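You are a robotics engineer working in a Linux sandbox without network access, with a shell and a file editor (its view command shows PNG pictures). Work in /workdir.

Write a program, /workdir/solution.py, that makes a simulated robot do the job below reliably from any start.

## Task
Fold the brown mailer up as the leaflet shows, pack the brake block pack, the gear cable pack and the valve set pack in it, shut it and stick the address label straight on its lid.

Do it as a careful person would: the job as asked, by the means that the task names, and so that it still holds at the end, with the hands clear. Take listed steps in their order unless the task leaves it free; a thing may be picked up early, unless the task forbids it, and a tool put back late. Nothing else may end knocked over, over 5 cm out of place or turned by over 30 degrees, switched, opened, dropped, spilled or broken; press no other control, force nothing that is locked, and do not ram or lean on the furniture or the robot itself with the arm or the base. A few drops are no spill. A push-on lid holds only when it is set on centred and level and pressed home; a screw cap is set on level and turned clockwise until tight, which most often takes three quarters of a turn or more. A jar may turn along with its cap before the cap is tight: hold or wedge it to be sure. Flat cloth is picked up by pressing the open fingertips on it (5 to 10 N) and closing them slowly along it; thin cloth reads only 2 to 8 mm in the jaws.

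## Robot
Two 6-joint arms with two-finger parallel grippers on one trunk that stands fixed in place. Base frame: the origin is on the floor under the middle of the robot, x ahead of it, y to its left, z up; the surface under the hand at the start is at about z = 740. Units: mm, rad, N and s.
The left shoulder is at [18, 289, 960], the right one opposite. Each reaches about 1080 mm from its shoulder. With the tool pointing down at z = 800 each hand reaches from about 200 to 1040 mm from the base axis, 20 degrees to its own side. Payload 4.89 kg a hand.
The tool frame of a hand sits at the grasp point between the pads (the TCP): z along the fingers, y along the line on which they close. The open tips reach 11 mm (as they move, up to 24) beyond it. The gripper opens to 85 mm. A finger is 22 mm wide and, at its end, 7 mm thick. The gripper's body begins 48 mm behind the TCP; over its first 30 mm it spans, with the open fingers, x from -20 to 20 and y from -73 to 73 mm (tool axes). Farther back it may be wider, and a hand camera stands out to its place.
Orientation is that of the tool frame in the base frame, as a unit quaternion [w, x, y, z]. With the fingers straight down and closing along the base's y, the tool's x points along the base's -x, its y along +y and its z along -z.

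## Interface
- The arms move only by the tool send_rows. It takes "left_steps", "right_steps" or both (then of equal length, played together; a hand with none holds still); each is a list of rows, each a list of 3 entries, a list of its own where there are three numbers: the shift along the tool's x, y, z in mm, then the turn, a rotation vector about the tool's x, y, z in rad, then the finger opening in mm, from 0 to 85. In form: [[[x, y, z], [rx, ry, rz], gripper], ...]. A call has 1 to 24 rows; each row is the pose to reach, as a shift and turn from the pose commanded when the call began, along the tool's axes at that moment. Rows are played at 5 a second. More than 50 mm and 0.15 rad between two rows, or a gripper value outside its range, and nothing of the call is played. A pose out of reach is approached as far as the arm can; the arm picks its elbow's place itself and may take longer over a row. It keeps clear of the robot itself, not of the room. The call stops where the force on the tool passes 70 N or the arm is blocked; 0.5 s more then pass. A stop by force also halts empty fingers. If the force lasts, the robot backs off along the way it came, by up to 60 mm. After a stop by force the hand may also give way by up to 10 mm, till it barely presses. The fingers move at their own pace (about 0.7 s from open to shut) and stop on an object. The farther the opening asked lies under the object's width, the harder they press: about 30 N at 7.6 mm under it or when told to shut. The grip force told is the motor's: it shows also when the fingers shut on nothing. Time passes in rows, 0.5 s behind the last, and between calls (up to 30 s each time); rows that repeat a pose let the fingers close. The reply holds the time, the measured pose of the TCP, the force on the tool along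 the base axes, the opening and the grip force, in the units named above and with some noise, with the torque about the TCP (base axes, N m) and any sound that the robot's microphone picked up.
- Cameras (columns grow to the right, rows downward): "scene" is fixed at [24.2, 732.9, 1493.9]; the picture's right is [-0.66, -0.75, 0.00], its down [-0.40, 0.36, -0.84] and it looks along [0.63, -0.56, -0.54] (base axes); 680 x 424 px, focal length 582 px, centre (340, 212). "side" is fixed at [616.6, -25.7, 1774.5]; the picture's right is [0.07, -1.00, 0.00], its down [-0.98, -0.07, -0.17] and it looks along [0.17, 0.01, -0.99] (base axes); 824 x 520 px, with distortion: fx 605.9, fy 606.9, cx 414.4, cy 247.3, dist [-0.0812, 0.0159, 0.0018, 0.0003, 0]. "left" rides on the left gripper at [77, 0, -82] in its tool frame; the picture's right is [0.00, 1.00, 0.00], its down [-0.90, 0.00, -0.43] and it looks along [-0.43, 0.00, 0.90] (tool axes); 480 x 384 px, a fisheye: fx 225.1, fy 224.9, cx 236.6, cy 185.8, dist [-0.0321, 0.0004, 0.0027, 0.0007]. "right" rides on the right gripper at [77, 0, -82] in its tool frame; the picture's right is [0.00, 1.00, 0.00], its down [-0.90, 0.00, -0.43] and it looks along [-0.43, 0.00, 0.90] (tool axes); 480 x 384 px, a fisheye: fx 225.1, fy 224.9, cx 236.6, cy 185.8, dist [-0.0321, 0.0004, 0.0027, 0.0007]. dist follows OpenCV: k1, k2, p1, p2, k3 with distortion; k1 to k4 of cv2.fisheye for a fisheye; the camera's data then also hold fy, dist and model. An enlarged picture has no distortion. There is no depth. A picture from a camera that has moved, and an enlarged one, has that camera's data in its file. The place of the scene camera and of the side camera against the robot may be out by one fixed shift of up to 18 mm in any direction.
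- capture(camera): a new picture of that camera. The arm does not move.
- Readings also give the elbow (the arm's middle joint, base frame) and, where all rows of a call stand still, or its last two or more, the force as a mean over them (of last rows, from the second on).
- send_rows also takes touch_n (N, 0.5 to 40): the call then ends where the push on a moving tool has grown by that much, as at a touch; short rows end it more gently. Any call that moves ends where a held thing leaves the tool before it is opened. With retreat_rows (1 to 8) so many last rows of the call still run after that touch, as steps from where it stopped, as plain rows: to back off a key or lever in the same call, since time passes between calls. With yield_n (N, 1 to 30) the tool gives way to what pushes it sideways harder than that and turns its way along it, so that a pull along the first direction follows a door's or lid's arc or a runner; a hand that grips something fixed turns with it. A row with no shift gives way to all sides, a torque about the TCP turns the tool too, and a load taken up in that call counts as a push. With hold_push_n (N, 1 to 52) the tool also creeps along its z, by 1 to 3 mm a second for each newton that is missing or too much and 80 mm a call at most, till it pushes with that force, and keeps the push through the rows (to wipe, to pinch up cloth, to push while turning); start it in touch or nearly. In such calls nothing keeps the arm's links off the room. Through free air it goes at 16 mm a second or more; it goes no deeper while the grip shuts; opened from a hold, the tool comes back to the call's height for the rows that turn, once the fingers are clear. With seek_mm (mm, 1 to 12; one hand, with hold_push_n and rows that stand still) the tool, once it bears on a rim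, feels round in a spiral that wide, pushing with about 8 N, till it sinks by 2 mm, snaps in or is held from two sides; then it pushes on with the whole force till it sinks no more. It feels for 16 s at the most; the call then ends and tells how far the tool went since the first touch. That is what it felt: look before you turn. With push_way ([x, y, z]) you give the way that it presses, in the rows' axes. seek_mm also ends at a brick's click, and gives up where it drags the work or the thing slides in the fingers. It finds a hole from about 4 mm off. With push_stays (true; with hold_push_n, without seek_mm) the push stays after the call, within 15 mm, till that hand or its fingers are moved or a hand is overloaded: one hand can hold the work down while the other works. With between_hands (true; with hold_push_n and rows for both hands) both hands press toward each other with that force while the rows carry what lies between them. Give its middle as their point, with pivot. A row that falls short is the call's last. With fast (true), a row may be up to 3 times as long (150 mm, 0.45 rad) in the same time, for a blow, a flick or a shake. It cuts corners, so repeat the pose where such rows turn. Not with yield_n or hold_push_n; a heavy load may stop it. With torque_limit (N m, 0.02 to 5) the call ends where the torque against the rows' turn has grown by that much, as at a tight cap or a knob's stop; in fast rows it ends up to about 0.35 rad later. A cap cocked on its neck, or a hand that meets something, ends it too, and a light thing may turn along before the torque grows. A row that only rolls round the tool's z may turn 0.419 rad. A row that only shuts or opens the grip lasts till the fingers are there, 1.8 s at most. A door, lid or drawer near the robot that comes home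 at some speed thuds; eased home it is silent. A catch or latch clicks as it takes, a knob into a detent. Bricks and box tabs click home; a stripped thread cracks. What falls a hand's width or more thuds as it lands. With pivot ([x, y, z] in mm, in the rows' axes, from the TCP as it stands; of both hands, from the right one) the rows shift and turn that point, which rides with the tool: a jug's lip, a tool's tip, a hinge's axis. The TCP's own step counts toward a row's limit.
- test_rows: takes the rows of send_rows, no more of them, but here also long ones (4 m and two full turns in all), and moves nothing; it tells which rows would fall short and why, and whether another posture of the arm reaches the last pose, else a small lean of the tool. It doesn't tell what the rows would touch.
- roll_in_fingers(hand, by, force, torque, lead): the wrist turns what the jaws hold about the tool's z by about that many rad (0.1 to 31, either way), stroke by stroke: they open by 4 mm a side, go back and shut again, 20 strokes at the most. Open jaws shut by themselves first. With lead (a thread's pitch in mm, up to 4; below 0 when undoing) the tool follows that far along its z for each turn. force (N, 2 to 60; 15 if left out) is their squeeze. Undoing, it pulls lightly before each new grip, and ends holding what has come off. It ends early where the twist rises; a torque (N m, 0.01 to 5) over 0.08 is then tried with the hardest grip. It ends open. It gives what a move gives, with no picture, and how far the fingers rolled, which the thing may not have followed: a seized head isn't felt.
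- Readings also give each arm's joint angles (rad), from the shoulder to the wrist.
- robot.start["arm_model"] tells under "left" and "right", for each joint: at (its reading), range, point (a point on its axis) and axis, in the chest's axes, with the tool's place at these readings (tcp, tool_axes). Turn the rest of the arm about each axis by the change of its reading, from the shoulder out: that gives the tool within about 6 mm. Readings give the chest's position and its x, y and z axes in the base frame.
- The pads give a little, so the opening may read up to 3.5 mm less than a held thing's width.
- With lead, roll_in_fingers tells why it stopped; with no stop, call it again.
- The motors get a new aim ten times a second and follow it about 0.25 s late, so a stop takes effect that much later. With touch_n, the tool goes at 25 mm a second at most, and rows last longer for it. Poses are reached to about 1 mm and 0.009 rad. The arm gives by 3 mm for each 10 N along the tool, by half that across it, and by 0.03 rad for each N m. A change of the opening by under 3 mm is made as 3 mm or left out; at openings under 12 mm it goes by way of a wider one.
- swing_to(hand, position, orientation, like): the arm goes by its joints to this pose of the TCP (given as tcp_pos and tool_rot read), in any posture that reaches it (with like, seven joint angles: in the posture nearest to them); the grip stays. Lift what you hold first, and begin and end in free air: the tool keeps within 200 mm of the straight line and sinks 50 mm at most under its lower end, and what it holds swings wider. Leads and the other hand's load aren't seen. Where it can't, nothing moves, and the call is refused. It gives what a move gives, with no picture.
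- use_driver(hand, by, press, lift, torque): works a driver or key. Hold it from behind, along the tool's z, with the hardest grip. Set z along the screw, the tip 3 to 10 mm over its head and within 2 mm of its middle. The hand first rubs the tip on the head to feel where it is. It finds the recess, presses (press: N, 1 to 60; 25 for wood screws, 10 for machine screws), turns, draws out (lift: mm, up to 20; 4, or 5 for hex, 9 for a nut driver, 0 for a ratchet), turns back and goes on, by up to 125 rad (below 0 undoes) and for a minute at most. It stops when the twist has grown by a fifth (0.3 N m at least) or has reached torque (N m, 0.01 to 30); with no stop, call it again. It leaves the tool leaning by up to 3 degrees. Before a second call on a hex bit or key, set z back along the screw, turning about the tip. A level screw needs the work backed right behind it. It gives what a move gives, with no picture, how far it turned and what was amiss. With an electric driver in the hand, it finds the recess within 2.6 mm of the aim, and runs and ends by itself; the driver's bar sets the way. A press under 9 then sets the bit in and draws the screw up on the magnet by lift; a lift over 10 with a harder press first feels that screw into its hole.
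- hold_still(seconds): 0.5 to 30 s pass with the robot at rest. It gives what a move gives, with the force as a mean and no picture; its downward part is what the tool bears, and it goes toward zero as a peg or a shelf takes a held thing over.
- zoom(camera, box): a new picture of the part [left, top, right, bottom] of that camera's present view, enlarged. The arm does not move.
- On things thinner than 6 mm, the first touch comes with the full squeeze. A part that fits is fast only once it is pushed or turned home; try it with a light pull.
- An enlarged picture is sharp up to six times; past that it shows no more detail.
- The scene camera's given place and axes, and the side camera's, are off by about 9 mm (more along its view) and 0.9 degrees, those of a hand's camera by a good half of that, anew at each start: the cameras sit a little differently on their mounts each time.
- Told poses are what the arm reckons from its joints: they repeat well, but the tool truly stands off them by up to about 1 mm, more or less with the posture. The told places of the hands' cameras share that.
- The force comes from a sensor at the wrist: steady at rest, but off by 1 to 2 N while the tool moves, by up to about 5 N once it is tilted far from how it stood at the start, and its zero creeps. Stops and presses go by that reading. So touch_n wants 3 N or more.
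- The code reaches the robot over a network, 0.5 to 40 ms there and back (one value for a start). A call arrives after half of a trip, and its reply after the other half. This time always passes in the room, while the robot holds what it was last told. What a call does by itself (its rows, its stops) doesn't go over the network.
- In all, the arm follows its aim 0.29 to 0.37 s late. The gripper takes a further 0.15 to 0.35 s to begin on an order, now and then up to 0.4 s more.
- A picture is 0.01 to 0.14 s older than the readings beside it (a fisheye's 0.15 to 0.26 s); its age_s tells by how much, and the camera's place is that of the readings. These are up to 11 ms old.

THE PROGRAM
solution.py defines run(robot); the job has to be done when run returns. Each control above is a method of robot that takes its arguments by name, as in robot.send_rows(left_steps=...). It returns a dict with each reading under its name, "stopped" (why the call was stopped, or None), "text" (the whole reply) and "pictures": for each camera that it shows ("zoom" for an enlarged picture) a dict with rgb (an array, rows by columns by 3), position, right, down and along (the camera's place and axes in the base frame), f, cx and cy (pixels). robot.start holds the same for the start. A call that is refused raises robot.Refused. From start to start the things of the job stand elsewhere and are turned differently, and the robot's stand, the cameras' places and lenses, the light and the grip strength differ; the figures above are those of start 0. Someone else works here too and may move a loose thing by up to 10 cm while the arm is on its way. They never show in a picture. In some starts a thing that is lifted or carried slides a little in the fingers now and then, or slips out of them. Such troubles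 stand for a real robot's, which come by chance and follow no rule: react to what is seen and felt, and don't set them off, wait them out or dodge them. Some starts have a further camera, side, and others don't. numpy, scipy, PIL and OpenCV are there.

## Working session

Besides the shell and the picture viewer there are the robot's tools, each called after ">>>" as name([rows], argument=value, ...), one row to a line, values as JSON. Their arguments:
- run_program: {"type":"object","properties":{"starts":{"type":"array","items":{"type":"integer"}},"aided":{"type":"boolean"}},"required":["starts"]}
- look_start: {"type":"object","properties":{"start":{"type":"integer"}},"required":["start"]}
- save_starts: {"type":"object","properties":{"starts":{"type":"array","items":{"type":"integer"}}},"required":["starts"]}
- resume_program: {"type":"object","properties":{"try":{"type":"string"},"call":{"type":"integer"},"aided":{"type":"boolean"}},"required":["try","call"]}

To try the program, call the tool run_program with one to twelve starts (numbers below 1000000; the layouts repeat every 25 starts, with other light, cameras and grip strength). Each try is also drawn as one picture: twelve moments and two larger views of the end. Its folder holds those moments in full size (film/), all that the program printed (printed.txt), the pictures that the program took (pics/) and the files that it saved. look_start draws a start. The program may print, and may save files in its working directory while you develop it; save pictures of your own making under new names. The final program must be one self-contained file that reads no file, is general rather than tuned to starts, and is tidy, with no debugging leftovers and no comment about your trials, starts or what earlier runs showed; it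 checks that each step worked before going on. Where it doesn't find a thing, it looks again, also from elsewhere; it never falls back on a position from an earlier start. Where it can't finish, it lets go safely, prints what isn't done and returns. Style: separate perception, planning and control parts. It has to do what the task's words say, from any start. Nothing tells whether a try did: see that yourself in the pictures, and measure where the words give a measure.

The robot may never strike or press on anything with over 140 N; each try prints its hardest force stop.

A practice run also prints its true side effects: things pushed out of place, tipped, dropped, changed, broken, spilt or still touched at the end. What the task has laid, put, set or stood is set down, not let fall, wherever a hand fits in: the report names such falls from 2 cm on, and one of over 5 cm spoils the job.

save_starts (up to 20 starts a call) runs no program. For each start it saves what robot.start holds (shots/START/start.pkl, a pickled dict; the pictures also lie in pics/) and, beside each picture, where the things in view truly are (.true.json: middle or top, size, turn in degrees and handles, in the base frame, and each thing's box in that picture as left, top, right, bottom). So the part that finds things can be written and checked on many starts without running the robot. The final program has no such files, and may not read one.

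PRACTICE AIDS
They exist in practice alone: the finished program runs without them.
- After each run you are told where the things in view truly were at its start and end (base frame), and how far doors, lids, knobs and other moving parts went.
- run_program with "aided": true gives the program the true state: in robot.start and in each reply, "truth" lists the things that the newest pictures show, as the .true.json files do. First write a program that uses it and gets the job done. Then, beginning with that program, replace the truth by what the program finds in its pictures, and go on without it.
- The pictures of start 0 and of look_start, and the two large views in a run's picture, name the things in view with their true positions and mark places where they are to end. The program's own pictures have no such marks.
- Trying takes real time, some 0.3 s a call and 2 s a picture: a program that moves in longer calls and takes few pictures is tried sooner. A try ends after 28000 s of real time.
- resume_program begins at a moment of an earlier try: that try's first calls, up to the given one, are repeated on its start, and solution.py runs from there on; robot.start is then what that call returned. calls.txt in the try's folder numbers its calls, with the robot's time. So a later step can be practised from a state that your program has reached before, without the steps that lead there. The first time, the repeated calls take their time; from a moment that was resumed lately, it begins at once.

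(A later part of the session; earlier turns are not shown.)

>>> run_program(starts=[146,149,134,137,129,136])

```text
start 146: the program ran to its end; ended at 969 s after 418 calls; force stops 0; side effects: none; picture: runs/103_start146/film.png
truly, at the start (base frame, mm): brown mailer middle [846.0, -23.0, 741.0], turned 52.0 degrees; brake block pack middle [832.0, -356.0, 749.0], turned -159.0 degrees; brown mailer inside top [842.0, -20.0, 743.0], turned 52.0 degrees; gear cable pack middle [1007.0, -365.0, 748.0], turned -83.0 degrees; valve set pack middle [941.0, -217.0, 748.0], turned 74.0 degrees; address label middle [772.0, 364.0, 800.0], turned -124.0 degrees; label stand middle [798.0, 346.0, 770.0], turned -124.0 degrees; brown mailer tuck flap middle [653.0, 127.0, 741.0], turned to -0.0 degrees (shut 90.0, open 0.0); brown mailer right lid wing middle [778.0, 161.0, 741.0], turned to 0.0 degrees (shut 90.0, open 0.0); brown mailer left inner wall middle [730.0, -171.0, 741.0], turned to 0.0 degrees (shut 90.0, open 0.0); brown mailer lid middle [715.0, 79.0, 741.0], turned to -0.0 degrees (shut 90.0, open 0.0); brown mailer left wall top middle [750.0, -146.0, 741.0], turned to 0.0 degrees (shut 90.0, open 0.0); brown mailer right back ear middle [851.0, 117.0, 741.0], turned to 0.0 degrees (shut 90.0, open 0.0); brown mailer left outer wall middle [770.0, -120.0, 741.0], turned to -0.0 degrees (shut 90.0, open 0.0); brown mailer left back ear middle [711.0, -62.0, 741.0], turned to 0.0 degrees (shut 90.0, open 0.0); brown mailer back wall middle [780.0, 29.0, 741.0], turned to -0.0 degrees (shut 90.0, open 0.0)
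truly, at the end (base frame, mm): brown mailer middle [745.0, 22.0, 741.0], turned -90.0 degrees; brake block pack middle [751.0, 69.0, 752.0], turned 180.0 degrees; brown mailer inside top [749.0, 22.0, 743.0], turned -90.0 degrees; gear cable pack middle [754.0, -21.0, 751.0], turned 0.0 degrees; valve set pack middle [752.0, 27.0, 751.0], turned 1.0 degrees; address label middle [741.0, 4.0, 800.0], turned -90.0 degrees; brown mailer left wall top middle [745.0, 112.0, 800.0], turned to 93.4 degrees (shut 90.0, open 0.0); brown mailer right wall top middle [744.0, -68.0, 800.0], turned to 93.6 degrees (shut 90.0, open 0.0); label stand middle [798.0, 346.0, 770.0], turned -124.0 degrees; brown mailer left outer wall middle [745.0, 116.0, 771.0], turned to 89.5 degrees (shut 90.0, open 0.0); brown mailer left front ear middle [714.0, 112.0, 770.0], turned to 89.5 degrees (shut 90.0, open 0.0); brown mailer right outer wall middle [744.0, -71.0, 771.0], turned to 89.5 degrees (shut 90.0, open 0.0); brown mailer right front ear middle [714.0, -68.0, 770.0], turned to 89.5 degrees (shut 90.0, open 0.0); brown mailer left lid wing middle [746.0, 104.0, 777.0], turned to 90.3 degrees (shut 90.0, open 0.0); brown mailer right lid wing middle [745.0, -60.0, 777.0], turned to 89.6 degrees (shut 90.0, open 0.0); brown mailer left inner wall middle [745.0, 109.0, 771.0], turned to 85.9 degrees (shut 90.0, open 0.0)
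truly, parts that move: brown mailer tuck flap turns from 90 (shut) to 0 (open) degrees: -0 at the start, -0.6 to 114.3 on the way, 88.1 at the end; brown mailer right lid wing turns from 90 (shut) to 0 (open) degrees: 0 at the start, 0 to 157.6 on the way, 89.6 at the end; brown mailer left inner wall turns from 90 (shut) to 0 (open) degrees: 0 at the start, 0 to 101.9 on the way, 85.9 at the end; brown mailer lid turns from 90 (shut) to 0 (open) degrees: -0 at the start, -2.5 to 91.5 on the way, 91.5 at the end; brown mailer left wall top turns from 90 (shut) to 0 (open) degrees: 0 at the start, -0.7 to 99.6 on the way, 93.4 at the end; brown mailer right back ear turns from 90 (shut) to 0 (open) degrees: 0 at the start, -21.2 to 148.1 on the way, 89.5 at the end; brown mailer left outer wall turns from 90 (shut) to 0 (open) degrees: -0 at the start, -0.3 to 90.4 on the way, 89.5 at the end; brown mailer left back ear turns from 90 (shut) to 0 (open) degrees: 0 at the start, -21.2 to 147.8 on the way, 89.5 at the end
The mailer is folded, packed, shut and labelled.

start 149: the program ran to its end; ended at 948 s after 411 calls; force stops 0; side effects: none; picture: runs/103_start149/film.png
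truly, at the start (base frame, mm): brown mailer middle [867.0, 99.0, 741.0], turned 60.0 degrees; brake block pack middle [691.0, -293.0, 749.0], turned -72.0 degrees; brown mailer inside top [863.0, 101.0, 743.0], turned 60.0 degrees; gear cable pack middle [873.0, -259.0, 748.0], turned 9.0 degrees; valve set pack middle [790.0, -182.0, 748.0], turned -12.0 degrees; address label middle [942.0, 380.0, 800.0], turned -99.0 degrees; brown mailer tuck flap middle [655.0, 220.0, 741.0], turned to -0.0 degrees (shut 90.0, open 0.0); brown mailer right lid wing middle [774.0, 271.0, 741.0], turned to 0.0 degrees (shut 90.0, open 0.0); brown mailer lid middle [723.0, 181.0, 741.0], turned to -0.0 degrees (shut 90.0, open 0.0); brown mailer left inner wall middle [774.0, -64.0, 741.0], turned to 0.0 degrees (shut 90.0, open 0.0); brown mailer right back ear middle [851.0, 239.0, 741.0], turned to 0.0 degrees (shut 90.0, open 0.0); brown mailer back wall middle [794.0, 141.0, 741.0], turned to -0.0 degrees (shut 90.0, open 0.0); brown mailer left lid wing middle [671.0, 91.0, 741.0], turned to 0.0 degrees (shut 90.0, open 0.0); brown mailer left wall top middle [790.0, -36.0, 741.0], turned to 0.0 degrees (shut 90.0, open 0.0); brown mailer left back ear middle [739.0, 41.0, 741.0], turned to 0.0 degrees (shut 90.0, open 0.0); brown mailer left outer wall middle [806.0, -8.0, 741.0], turned to -0.0 degrees (shut 90.0, open 0.0)
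truly, at the end (base frame, mm): brown mailer middle [701.0, 61.0, 741.0], turned -91.0 degrees; brake block pack middle [706.0, 108.0, 752.0], turned -1.0 degrees; brown mailer inside top [705.0, 61.0, 743.0], turned -91.0 degrees; gear cable pack middle [707.0, 15.0, 751.0], turned -2.0 degrees; valve set pack middle [708.0, 65.0, 751.0], turned -2.0 degrees; address label middle [698.0, 46.0, 800.0], turned -92.0 degrees; brown mailer right wall top middle [699.0, -29.0, 800.0], turned to 94.4 degrees (shut 90.0, open 0.0); brown mailer left wall top middle [703.0, 152.0, 800.0], turned to 93.6 degrees (shut 90.0, open 0.0); brown mailer right outer wall middle [699.0, -32.0, 771.0], turned to 89.6 degrees (shut 90.0, open 0.0); brown mailer left front ear middle [672.0, 152.0, 770.0], turned to 89.5 degrees (shut 90.0, open 0.0); brown mailer left outer wall middle [703.0, 155.0, 771.0], turned to 89.5 degrees (shut 90.0, open 0.0); brown mailer right front ear middle [668.0, -28.0, 770.0], turned to 89.5 degrees (shut 90.0, open 0.0); brown mailer right lid wing middle [700.0, -21.0, 777.0], turned to 89.0 degrees (shut 90.0, open 0.0); brown mailer left lid wing middle [704.0, 143.0, 777.0], turned to 90.2 degrees (shut 90.0, open 0.0); brown mailer right inner wall middle [699.0, -25.0, 771.0], turned to 84.9 degrees (shut 90.0, open 0.0); brown mailer left inner wall middle [703.0, 148.0, 771.0], turned to 85.7 degrees (shut 90.0, open 0.0)
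truly, parts that move: brown mailer tuck flap turns from 90 (shut) to 0 (open) degrees: -0 at the start, -0.9 to 113.8 on the way, 88 at the end; brown mailer right lid wing turns from 90 (shut) to 0 (open) degrees: 0 at the start, 0 to 156.5 on the way, 89 at the end; brown mailer lid turns from 90 (shut) to 0 (open) degrees: -0 at the start, -2.4 to 91.5 on the way, 91.5 at the end; brown mailer left inner wall turns from 90 (shut) to 0 (open) degrees: 0 at the start, -0.1 to 100 on the way, 85.7 at the end; brown mailer right back ear turns from 90 (shut) to 0 (open) degrees: 0 at the start, -21.1 to 146.3 on the way, 89.5 at the end; brown mailer back wall turns from 90 (shut) to 0 (open) degrees: -0 at the start, -0 to 147.1 on the way, 91 at the end; brown mailer left lid wing turns from 90 (shut) to 0 (open) degrees: 0 at the start, 0 to 159.1 on the way, 90.2 at the end; brown mailer left wall top turns from 90 (shut) to 0 (open) degrees: 0 at the start, -0.8 to 99.5 on the way, 93.6 at the end
The mailer is folded, packed, shut and labelled.

start 134: the program ran to its end; ended at 901 s after 399 calls; force stops 0; side effects: none; picture: runs/103_start134/film.png
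truly, at the start (base frame, mm): brown mailer middle [823.0, -62.0, 741.0], turned 43.0 degrees; brake block pack middle [675.0, -411.0, 749.0], turned 109.0 degrees; brown mailer inside top [820.0, -59.0, 743.0], turned 43.0 degrees; gear cable pack middle [856.0, -453.0, 748.0], turned 120.0 degrees; valve set pack middle [779.0, -285.0, 748.0], turned 165.0 degrees; address label middle [783.0, 275.0, 800.0], turned -90.0 degrees; brown mailer tuck flap middle [657.0, 117.0, 741.0], turned to -0.0 degrees (shut 90.0, open 0.0); brown mailer left lid wing middle [634.0, -11.0, 741.0], turned to 0.0 degrees (shut 90.0, open 0.0); brown mailer lid middle [711.0, 59.0, 741.0], turned to -0.0 degrees (shut 90.0, open 0.0); brown mailer right lid wing middle [786.0, 130.0, 741.0], turned to 0.0 degrees (shut 90.0, open 0.0); brown mailer left back ear middle [684.0, -79.0, 741.0], turned to 0.0 degrees (shut 90.0, open 0.0); brown mailer back wall middle [766.0, -1.0, 741.0], turned to -0.0 degrees (shut 90.0, open 0.0); label stand middle [815.0, 275.0, 770.0], turned -90.0 degrees; brown mailer left inner wall middle [685.0, -190.0, 741.0], turned to 0.0 degrees (shut 90.0, open 0.0); brown mailer right back ear middle [851.0, 75.0, 741.0], turned to 0.0 degrees (shut 90.0, open 0.0); brown mailer left wall top middle [709.0, -168.0, 741.0], turned to 0.0 degrees (shut 90.0, open 0.0)
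truly, at the end (base frame, mm): brown mailer middle [654.0, 1.0, 741.0], turned -91.0 degrees; brake block pack middle [660.0, 46.0, 752.0], turned 179.0 degrees; brown mailer inside top [658.0, 1.0, 743.0], turned -91.0 degrees; gear cable pack middle [659.0, -45.0, 751.0], turned 178.0 degrees; valve set pack middle [661.0, 4.0, 751.0], turned 179.0 degrees; address label middle [651.0, -16.0, 800.0], turned -92.0 degrees; brown mailer left wall top middle [655.0, 91.0, 800.0], turned to 93.2 degrees (shut 90.0, open 0.0); brown mailer right wall top middle [652.0, -90.0, 800.0], turned to 94.2 degrees (shut 90.0, open 0.0); brown mailer left outer wall middle [655.0, 94.0, 771.0], turned to 89.5 degrees (shut 90.0, open 0.0); brown mailer left front ear middle [625.0, 91.0, 770.0], turned to 89.5 degrees (shut 90.0, open 0.0); brown mailer right outer wall middle [652.0, -93.0, 771.0], turned to 89.6 degrees (shut 90.0, open 0.0); brown mailer right front ear middle [621.0, -89.0, 770.0], turned to 89.5 degrees (shut 90.0, open 0.0); brown mailer right lid wing middle [653.0, -82.0, 777.0], turned to 89.0 degrees (shut 90.0, open 0.0); brown mailer left lid wing middle [656.0, 82.0, 777.0], turned to 91.5 degrees (shut 90.0, open 0.0); brown mailer left inner wall middle [655.0, 87.0, 771.0], turned to 86.1 degrees (shut 90.0, open 0.0); brown mailer right inner wall middle [652.0, -86.0, 771.0], turned to 85.1 degrees (shut 90.0, open 0.0)
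truly, parts that move: brown mailer tuck flap turns from 90 (shut) to 0 (open) degrees: -0 at the start, -0.3 to 117.7 on the way, 88.1 at the end; brown mailer left lid wing turns from 90 (shut) to 0 (open) degrees: 0 at the start, 0 to 161.2 on the way, 91.5 at the end; brown mailer lid turns from 90 (shut) to 0 (open) degrees: -0 at the start, -2.5 to 91.5 on the way, 91.5 at the end; brown mailer right lid wing turns from 90 (shut) to 0 (open) degrees: 0 at the start, 0 to 156.8 on the way, 89 at the end; brown mailer left back ear turns from 90 (shut) to 0 (open) degrees: 0 at the start, -20.7 to 148.1 on the way, 89.5 at the end; brown mailer back wall turns from 90 (shut) to 0 (open) degrees: -0 at the start, -0 to 147.1 on the way, 91 at the end; brown mailer left inner wall turns from 90 (shut) to 0 (open) degrees: 0 at the start, 0 to 99.8 on the way, 86.1 at the end; brown mailer right back ear turns from 90 (shut) to 0 (open) degrees: 0 at the start, -20.7 to 149.4 on the way, 89.5 at the end
The mailer is folded, packed, shut and labelled.

start 137: the program ran to its end; ended at 999 s after 458 calls; force stops 0; side effects: none; picture: runs/103_start137/film.png
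truly, at the start (base frame, mm): brown mailer middle [869.0, 8.0, 741.0], turned 67.0 degrees; brake block pack middle [756.0, -323.0, 749.0], turned -103.0 degrees; brown mailer inside top [865.0, 9.0, 743.0], turned 67.0 degrees; gear cable pack middle [922.0, -305.0, 748.0], turned 122.0 degrees; valve set pack middle [1005.0, -124.0, 748.0], turned 116.0 degrees; address label middle [781.0, 348.0, 800.0], turned -98.0 degrees; brown mailer tuck flap middle [645.0, 105.0, 741.0], turned to -0.0 degrees (shut 90.0, open 0.0); brown mailer right lid wing middle [758.0, 169.0, 741.0], turned to 0.0 degrees (shut 90.0, open 0.0); brown mailer lid middle [717.0, 73.0, 741.0], turned to -0.0 degrees (shut 90.0, open 0.0); label stand middle [812.0, 344.0, 770.0], turned -98.0 degrees; brown mailer right back ear middle [839.0, 145.0, 741.0], turned to 0.0 degrees (shut 90.0, open 0.0); brown mailer back wall middle [792.0, 41.0, 741.0], turned to -0.0 degrees (shut 90.0, open 0.0); brown mailer left lid wing middle [675.0, -21.0, 741.0], turned to 0.0 degrees (shut 90.0, open 0.0); brown mailer left back ear middle [748.0, -64.0, 741.0], turned to 0.0 degrees (shut 90.0, open 0.0); brown mailer right outer wall middle [918.0, 120.0, 741.0], turned to -0.0 degrees (shut 90.0, open 0.0); brown mailer left inner wall middle [794.0, -165.0, 741.0], turned to 0.0 degrees (shut 90.0, open 0.0)
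truly, at the end (base frame, mm): brown mailer middle [742.0, 21.0, 741.0], turned -92.0 degrees; brake block pack middle [752.0, 67.0, 752.0], turned 178.0 degrees; brown mailer inside top [746.0, 21.0, 743.0], turned -92.0 degrees; gear cable pack middle [749.0, -25.0, 751.0], turned 178.0 degrees; valve set pack middle [750.0, 23.0, 751.0], turned 178.0 degrees; address label middle [738.0, 6.0, 800.0], turned -93.0 degrees; brown mailer right wall top middle [739.0, -69.0, 800.0], turned to 92.9 degrees (shut 90.0, open 0.0); brown mailer left wall top middle [745.0, 111.0, 800.0], turned to 92.7 degrees (shut 90.0, open 0.0); label stand middle [812.0, 344.0, 770.0], turned -98.0 degrees; brown mailer right outer wall middle [739.0, -72.0, 771.0], turned to 89.5 degrees (shut 90.0, open 0.0); brown mailer left front ear middle [714.0, 112.0, 770.0], turned to 89.5 degrees (shut 90.0, open 0.0); brown mailer left outer wall middle [745.0, 115.0, 771.0], turned to 89.5 degrees (shut 90.0, open 0.0); brown mailer right front ear middle [708.0, -68.0, 770.0], turned to 89.5 degrees (shut 90.0, open 0.0); brown mailer right lid wing middle [740.0, -61.0, 777.0], turned to 89.0 degrees (shut 90.0, open 0.0); brown mailer right inner wall middle [739.0, -65.0, 771.0], turned to 86.4 degrees (shut 90.0, open 0.0); brown mailer left lid wing middle [745.0, 103.0, 777.0], turned to 91.3 degrees (shut 90.0, open 0.0)
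truly, parts that move: brown mailer tuck flap turns from 90 (shut) to 0 (open) degrees: -0 at the start, -0.7 to 116.6 on the way, 88.1 at the end; brown mailer right lid wing turns from 90 (shut) to 0 (open) degrees: 0 at the start, 0 to 156.5 on the way, 89 at the end; brown mailer lid turns from 90 (shut) to 0 (open) degrees: -0 at the start, -2.3 to 91.5 on the way, 91.5 at the end; brown mailer right back ear turns from 90 (shut) to 0 (open) degrees: 0 at the start, -21 to 147.8 on the way, 89.5 at the end; brown mailer back wall turns from 90 (shut) to 0 (open) degrees: -0 at the start, -0.1 to 147.1 on the way, 91 at the end; brown mailer left lid wing turns from 90 (shut) to 0 (open) degrees: 0 at the start, 0 to 160.5 on the way, 91.3 at the end; brown mailer left back ear turns from 90 (shut) to 0 (open) degrees: 0 at the start, -21 to 149.9 on the way, 89.5 at the end; brown mailer right outer wall turns from 90 (shut) to 0 (open) degrees: -0 at the start, -0 to 90.4 on the way, 89.5 at the end
The mailer is folded, packed, shut and labelled.

start 129: the program ran to its end; ended at 938 s after 413 calls; force stops 0; side effects: none; picture: runs/103_start129/film.png
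truly, at the start (base frame, mm): brown mailer middle [861.0, 42.0, 741.0], turned 68.0 degrees; brake block pack middle [702.0, -214.0, 749.0], turned 13.0 degrees; brown mailer inside top [858.0, 44.0, 743.0], turned 68.0 degrees; gear cable pack middle [958.0, -191.0, 748.0], turned 10.0 degrees; valve set pack middle [895.0, -363.0, 748.0], turned -85.0 degrees; address label middle [885.0, 369.0, 800.0], turned -71.0 degrees; brown mailer tuck flap middle [636.0, 134.0, 741.0], turned to -0.0 degrees (shut 90.0, open 0.0); brown mailer lid middle [708.0, 105.0, 741.0], turned to -0.0 degrees (shut 90.0, open 0.0); brown mailer left lid wing middle [669.0, 9.0, 741.0], turned to 0.0 degrees (shut 90.0, open 0.0); brown mailer right lid wing middle [747.0, 201.0, 741.0], turned to 0.0 degrees (shut 90.0, open 0.0); brown mailer back wall middle [784.0, 74.0, 741.0], turned to -0.0 degrees (shut 90.0, open 0.0); brown mailer left back ear middle [743.0, -32.0, 741.0], turned to 0.0 degrees (shut 90.0, open 0.0); brown mailer right back ear middle [828.0, 179.0, 741.0], turned to 0.0 degrees (shut 90.0, open 0.0); brown mailer left inner wall middle [790.0, -132.0, 741.0], turned to 0.0 degrees (shut 90.0, open 0.0); brown mailer left wall top middle [803.0, -102.0, 741.0], turned to 0.0 degrees (shut 90.0, open 0.0)
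truly, at the end (base frame, mm): brown mailer middle [703.0, 60.0, 741.0], turned -90.0 degrees; brake block pack middle [710.0, 106.0, 752.0], turned 0.0 degrees; brown mailer inside top [707.0, 60.0, 743.0], turned -90.0 degrees; gear cable pack middle [710.0, 14.0, 751.0], turned 0.0 degrees; valve set pack middle [711.0, 63.0, 751.0], turned -180.0 degrees; address label middle [700.0, 43.0, 800.0], turned -91.0 degrees; brown mailer left wall top middle [703.0, 150.0, 800.0], turned to 93.3 degrees (shut 90.0, open 0.0); brown mailer right wall top middle [702.0, -31.0, 800.0], turned to 94.3 degrees (shut 90.0, open 0.0); brown mailer left outer wall middle [703.0, 153.0, 771.0], turned to 89.5 degrees (shut 90.0, open 0.0); brown mailer right outer wall middle [702.0, -34.0, 771.0], turned to 89.6 degrees (shut 90.0, open 0.0); brown mailer left front ear middle [673.0, 150.0, 770.0], turned to 89.5 degrees (shut 90.0, open 0.0); brown mailer right front ear middle [672.0, -30.0, 770.0], turned to 89.5 degrees (shut 90.0, open 0.0); brown mailer right lid wing middle [703.0, -23.0, 777.0], turned to 89.3 degrees (shut 90.0, open 0.0); brown mailer left lid wing middle [704.0, 141.0, 777.0], turned to 91.1 degrees (shut 90.0, open 0.0); brown mailer left inner wall middle [703.0, 146.0, 771.0], turned to 86.0 degrees (shut 90.0, open 0.0); brown mailer right inner wall middle [702.0, -27.0, 771.0], turned to 85.0 degrees (shut 90.0, open 0.0)
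truly, parts that move: brown mailer tuck flap turns from 90 (shut) to 0 (open) degrees: -0 at the start, -0.9 to 115.1 on the way, 88 at the end; brown mailer lid turns from 90 (shut) to 0 (open) degrees: -0 at the start, -1.9 to 91.5 on the way, 91.5 at the end; brown mailer left lid wing turns from 90 (shut) to 0 (open) degrees: 0 at the start, 0 to 160.4 on the way, 91.1 at the end; brown mailer right lid wing turns from 90 (shut) to 0 (open) degrees: 0 at the start, 0 to 157.3 on the way, 89.3 at the end; brown mailer back wall turns from 90 (shut) to 0 (open) degrees: -0 at the start, -0 to 146.8 on the way, 91 at the end; brown mailer left back ear turns from 90 (shut) to 0 (open) degrees: 0 at the start, -20 to 147.5 on the way, 89.5 at the end; brown mailer right back ear turns from 90 (shut) to 0 (open) degrees: 0 at the start, -20 to 147.8 on the way, 89.5 at the end; brown mailer left inner wall turns from 90 (shut) to 0 (open) degrees: 0 at the start, 0 to 100 on the way, 86 at the end
The mailer is folded, packed, shut and labelled.

start 136: the program ran to its end; ended at 883 s after 401 calls; force stops 0; side effects: none; picture: runs/103_start136/film.png
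truly, at the start (base frame, mm): brown mailer middle [704.0, -12.0, 741.0], turned -100.0 degrees; brake block pack middle [746.0, -355.0, 749.0], turned -107.0 degrees; brown mailer inside top [708.0, -12.0, 743.0], turned -100.0 degrees; gear cable pack middle [894.0, -333.0, 748.0], turned -37.0 degrees; valve set pack middle [802.0, -232.0, 748.0], turned 28.0 degrees; address label middle [769.0, 256.0, 800.0], turned -95.0 degrees; brown mailer left front ear middle [643.0, 115.0, 741.0], turned to -0.0 degrees (shut 90.0, open 0.0); brown mailer front wall middle [622.0, 3.0, 741.0], turned to 0.0 degrees (shut 90.0, open 0.0); brown mailer left outer wall middle [726.0, 110.0, 741.0], turned to -0.0 degrees (shut 90.0, open 0.0); brown mailer left wall top middle [731.0, 142.0, 741.0], turned to 0.0 degrees (shut 90.0, open 0.0); brown mailer left inner wall middle [737.0, 174.0, 741.0], turned to 0.0 degrees (shut 90.0, open 0.0); brown mailer left back ear middle [805.0, 86.0, 741.0], turned to 0.0 degrees (shut 90.0, open 0.0); label stand middle [801.0, 253.0, 770.0], turned -95.0 degrees; brown mailer right front ear middle [604.0, -109.0, 741.0], turned to -0.0 degrees (shut 90.0, open 0.0); brown mailer back wall middle [787.0, -26.0, 741.0], turned to -0.0 degrees (shut 90.0, open 0.0); brown mailer right outer wall middle [683.0, -133.0, 741.0], turned to -0.0 degrees (shut 90.0, open 0.0)
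truly, at the end (base frame, mm): brown mailer middle [652.0, 21.0, 741.0], turned -91.0 degrees; brake block pack middle [660.0, 69.0, 752.0], turned 179.0 degrees; brown mailer inside top [656.0, 21.0, 743.0], turned -91.0 degrees; gear cable pack middle [658.0, -24.0, 751.0], turned -1.0 degrees; valve set pack middle [659.0, 26.0, 751.0], turned -1.0 degrees; address label middle [651.0, 3.0, 800.0], turned -91.0 degrees; brown mailer left wall top middle [653.0, 111.0, 800.0], turned to 92.4 degrees (shut 90.0, open 0.0); brown mailer right wall top middle [651.0, -69.0, 800.0], turned to 94.2 degrees (shut 90.0, open 0.0); brown mailer left outer wall middle [653.0, 114.0, 771.0], turned to 89.5 degrees (shut 90.0, open 0.0); brown mailer right outer wall middle [651.0, -73.0, 771.0], turned to 89.6 degrees (shut 90.0, open 0.0); brown mailer left front ear middle [622.0, 111.0, 770.0], turned to 89.5 degrees (shut 90.0, open 0.0); brown mailer right front ear middle [621.0, -69.0, 770.0], turned to 89.5 degrees (shut 90.0, open 0.0); brown mailer left lid wing middle [654.0, 103.0, 777.0], turned to 89.9 degrees (shut 90.0, open 0.0); brown mailer right lid wing middle [652.0, -61.0, 777.0], turned to 90.0 degrees (shut 90.0, open 0.0); brown mailer left inner wall middle [653.0, 107.0, 771.0], turned to 86.9 degrees (shut 90.0, open 0.0); brown mailer right inner wall middle [651.0, -66.0, 771.0], turned to 85.1 degrees (shut 90.0, open 0.0)
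truly, parts that move: brown mailer left front ear turns from 90 (shut) to 0 (open) degrees: -0 at the start, -76.4 to 155.4 on the way, 89.5 at the end; brown mailer front wall turns from 90 (shut) to 0 (open) degrees: 0 at the start, 0 to 160.6 on the way, 89.3 at the end; brown mailer left outer wall turns from 90 (shut) to 0 (open) degrees: -0 at the start, -0 to 90.4 on the way, 89.5 at the end; brown mailer left wall top turns from 90 (shut) to 0 (open) degrees: 0 at the start, -0.7 to 99.6 on the way, 92.4 at the end; brown mailer left inner wall turns from 90 (shut) to 0 (open) degrees: 0 at the start, 0 to 106.1 on the way, 86.9 at the end; brown mailer left back ear turns from 90 (shut) to 0 (open) degrees: 0 at the start, -20.4 to 148.8 on the way, 89.5 at the end; brown mailer right front ear turns from 90 (shut) to 0 (open) degrees: -0 at the start, -76.4 to 153.1 on the way, 89.5 at the end; brown mailer back wall turns from 90 (shut) to 0 (open) degrees: -0 at the start, -0.1 to 147 on the way, 91 at the end
The mailer is folded, packed, shut and labelled.
```

```bash
cd /workdir; ls runs/103_start146 runs/103_start146/film; ls runs/103_start146/pics | tail -4; python3 -c "
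import cv2;print(cv2.imread('runs/103_start146/film.png').shape)"
```

```text
runs/103_start146:
calls.txt
film
film.png
pics
printed.txt
solution.py

runs/103_start146/film:
00_0s.png
01_34s.png
02_77s.png
03_102s.png
04_158s.png
05_228s.png
06_324s.png
07_453s.png
08_628s.png
09_739s.png
10_864s.png
11_969s.png
471_left.json
471_left.png
472_right.json
472_right.png
(1000, 1280, 3)
```

View /workdir/runs/103_start146/film.png

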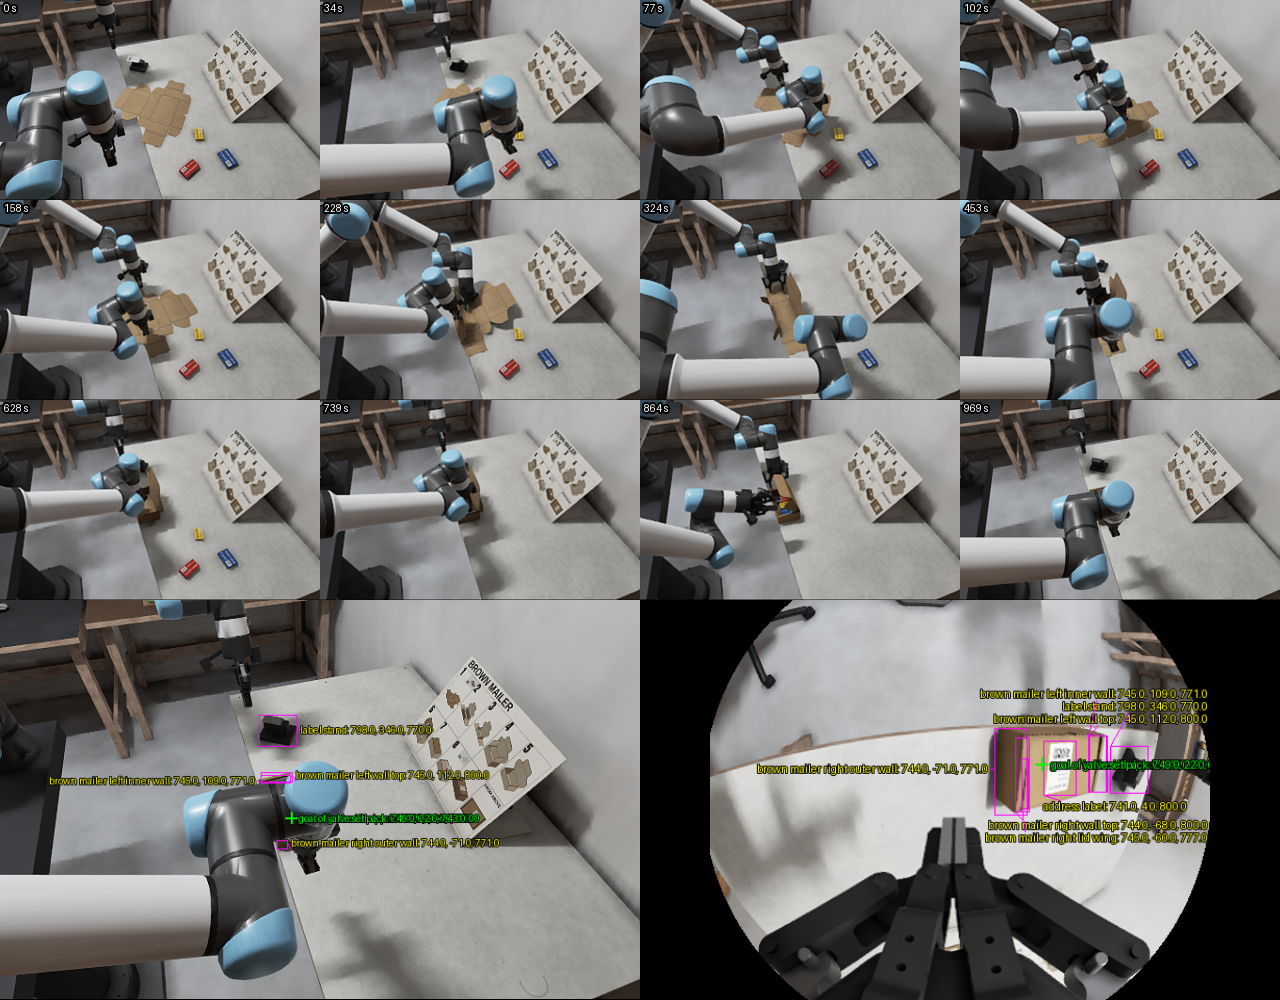

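```bash
cd /workdir; cat > dev/ends.py <<'E'
"""last two hand pictures of runs, enlarged"""
import sys,glob,cv2,numpy as np
ims=[]
for pat in sys.argv[1:]:
  for d in sorted(glob.glob(f'/workdir/runs/{pat}*')):
    P=sorted(glob.glob(d+'/pics/*.png'),key=lambda f:int(f.split('/')[-1].split('_')[0]))[-2:]; row=[]
    for f in P:
        im=cv2.imread(f); x=60 if 'left' in f else 260
        row.append(cv2.resize(im[70:200,x:x+160],None,fx=1.7,fy=1.7,interpolation=cv2.INTER_CUBIC))
    im=np.hstack(row); cv2.putText(im,d.split('/')[-1],(4,16),0,0.55,(0,0,255),1,cv2.LINE_AA); ims.append(im)
while len(ims)%3: ims.append(0*ims[0])
cv2.imwrite('/workdir/pics/t.png',np.vstack([np.hstack(ims[i:i+3]) for i in range(0,len(ims),3)]))
E
python3 dev/ends.py 103; cat runs/103*/printed.txt; grep -c . runs/103_start137/calls.txt; head -3 runs/103_start137/calls.txt | cut -c1-200
```

```text
The mailer is folded, packed, shut and labelled.
The mailer is folded, packed, shut and labelled.
The mailer is folded, packed, shut and labelled.
The mailer is folded, packed, shut and labelled.
The mailer is folded, packed, shut and labelled.
The mailer is folded, packed, shut and labelled.
458
1 3.9 s send_rows
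2 4.9 s hold_still
3 4.9 s capture
```

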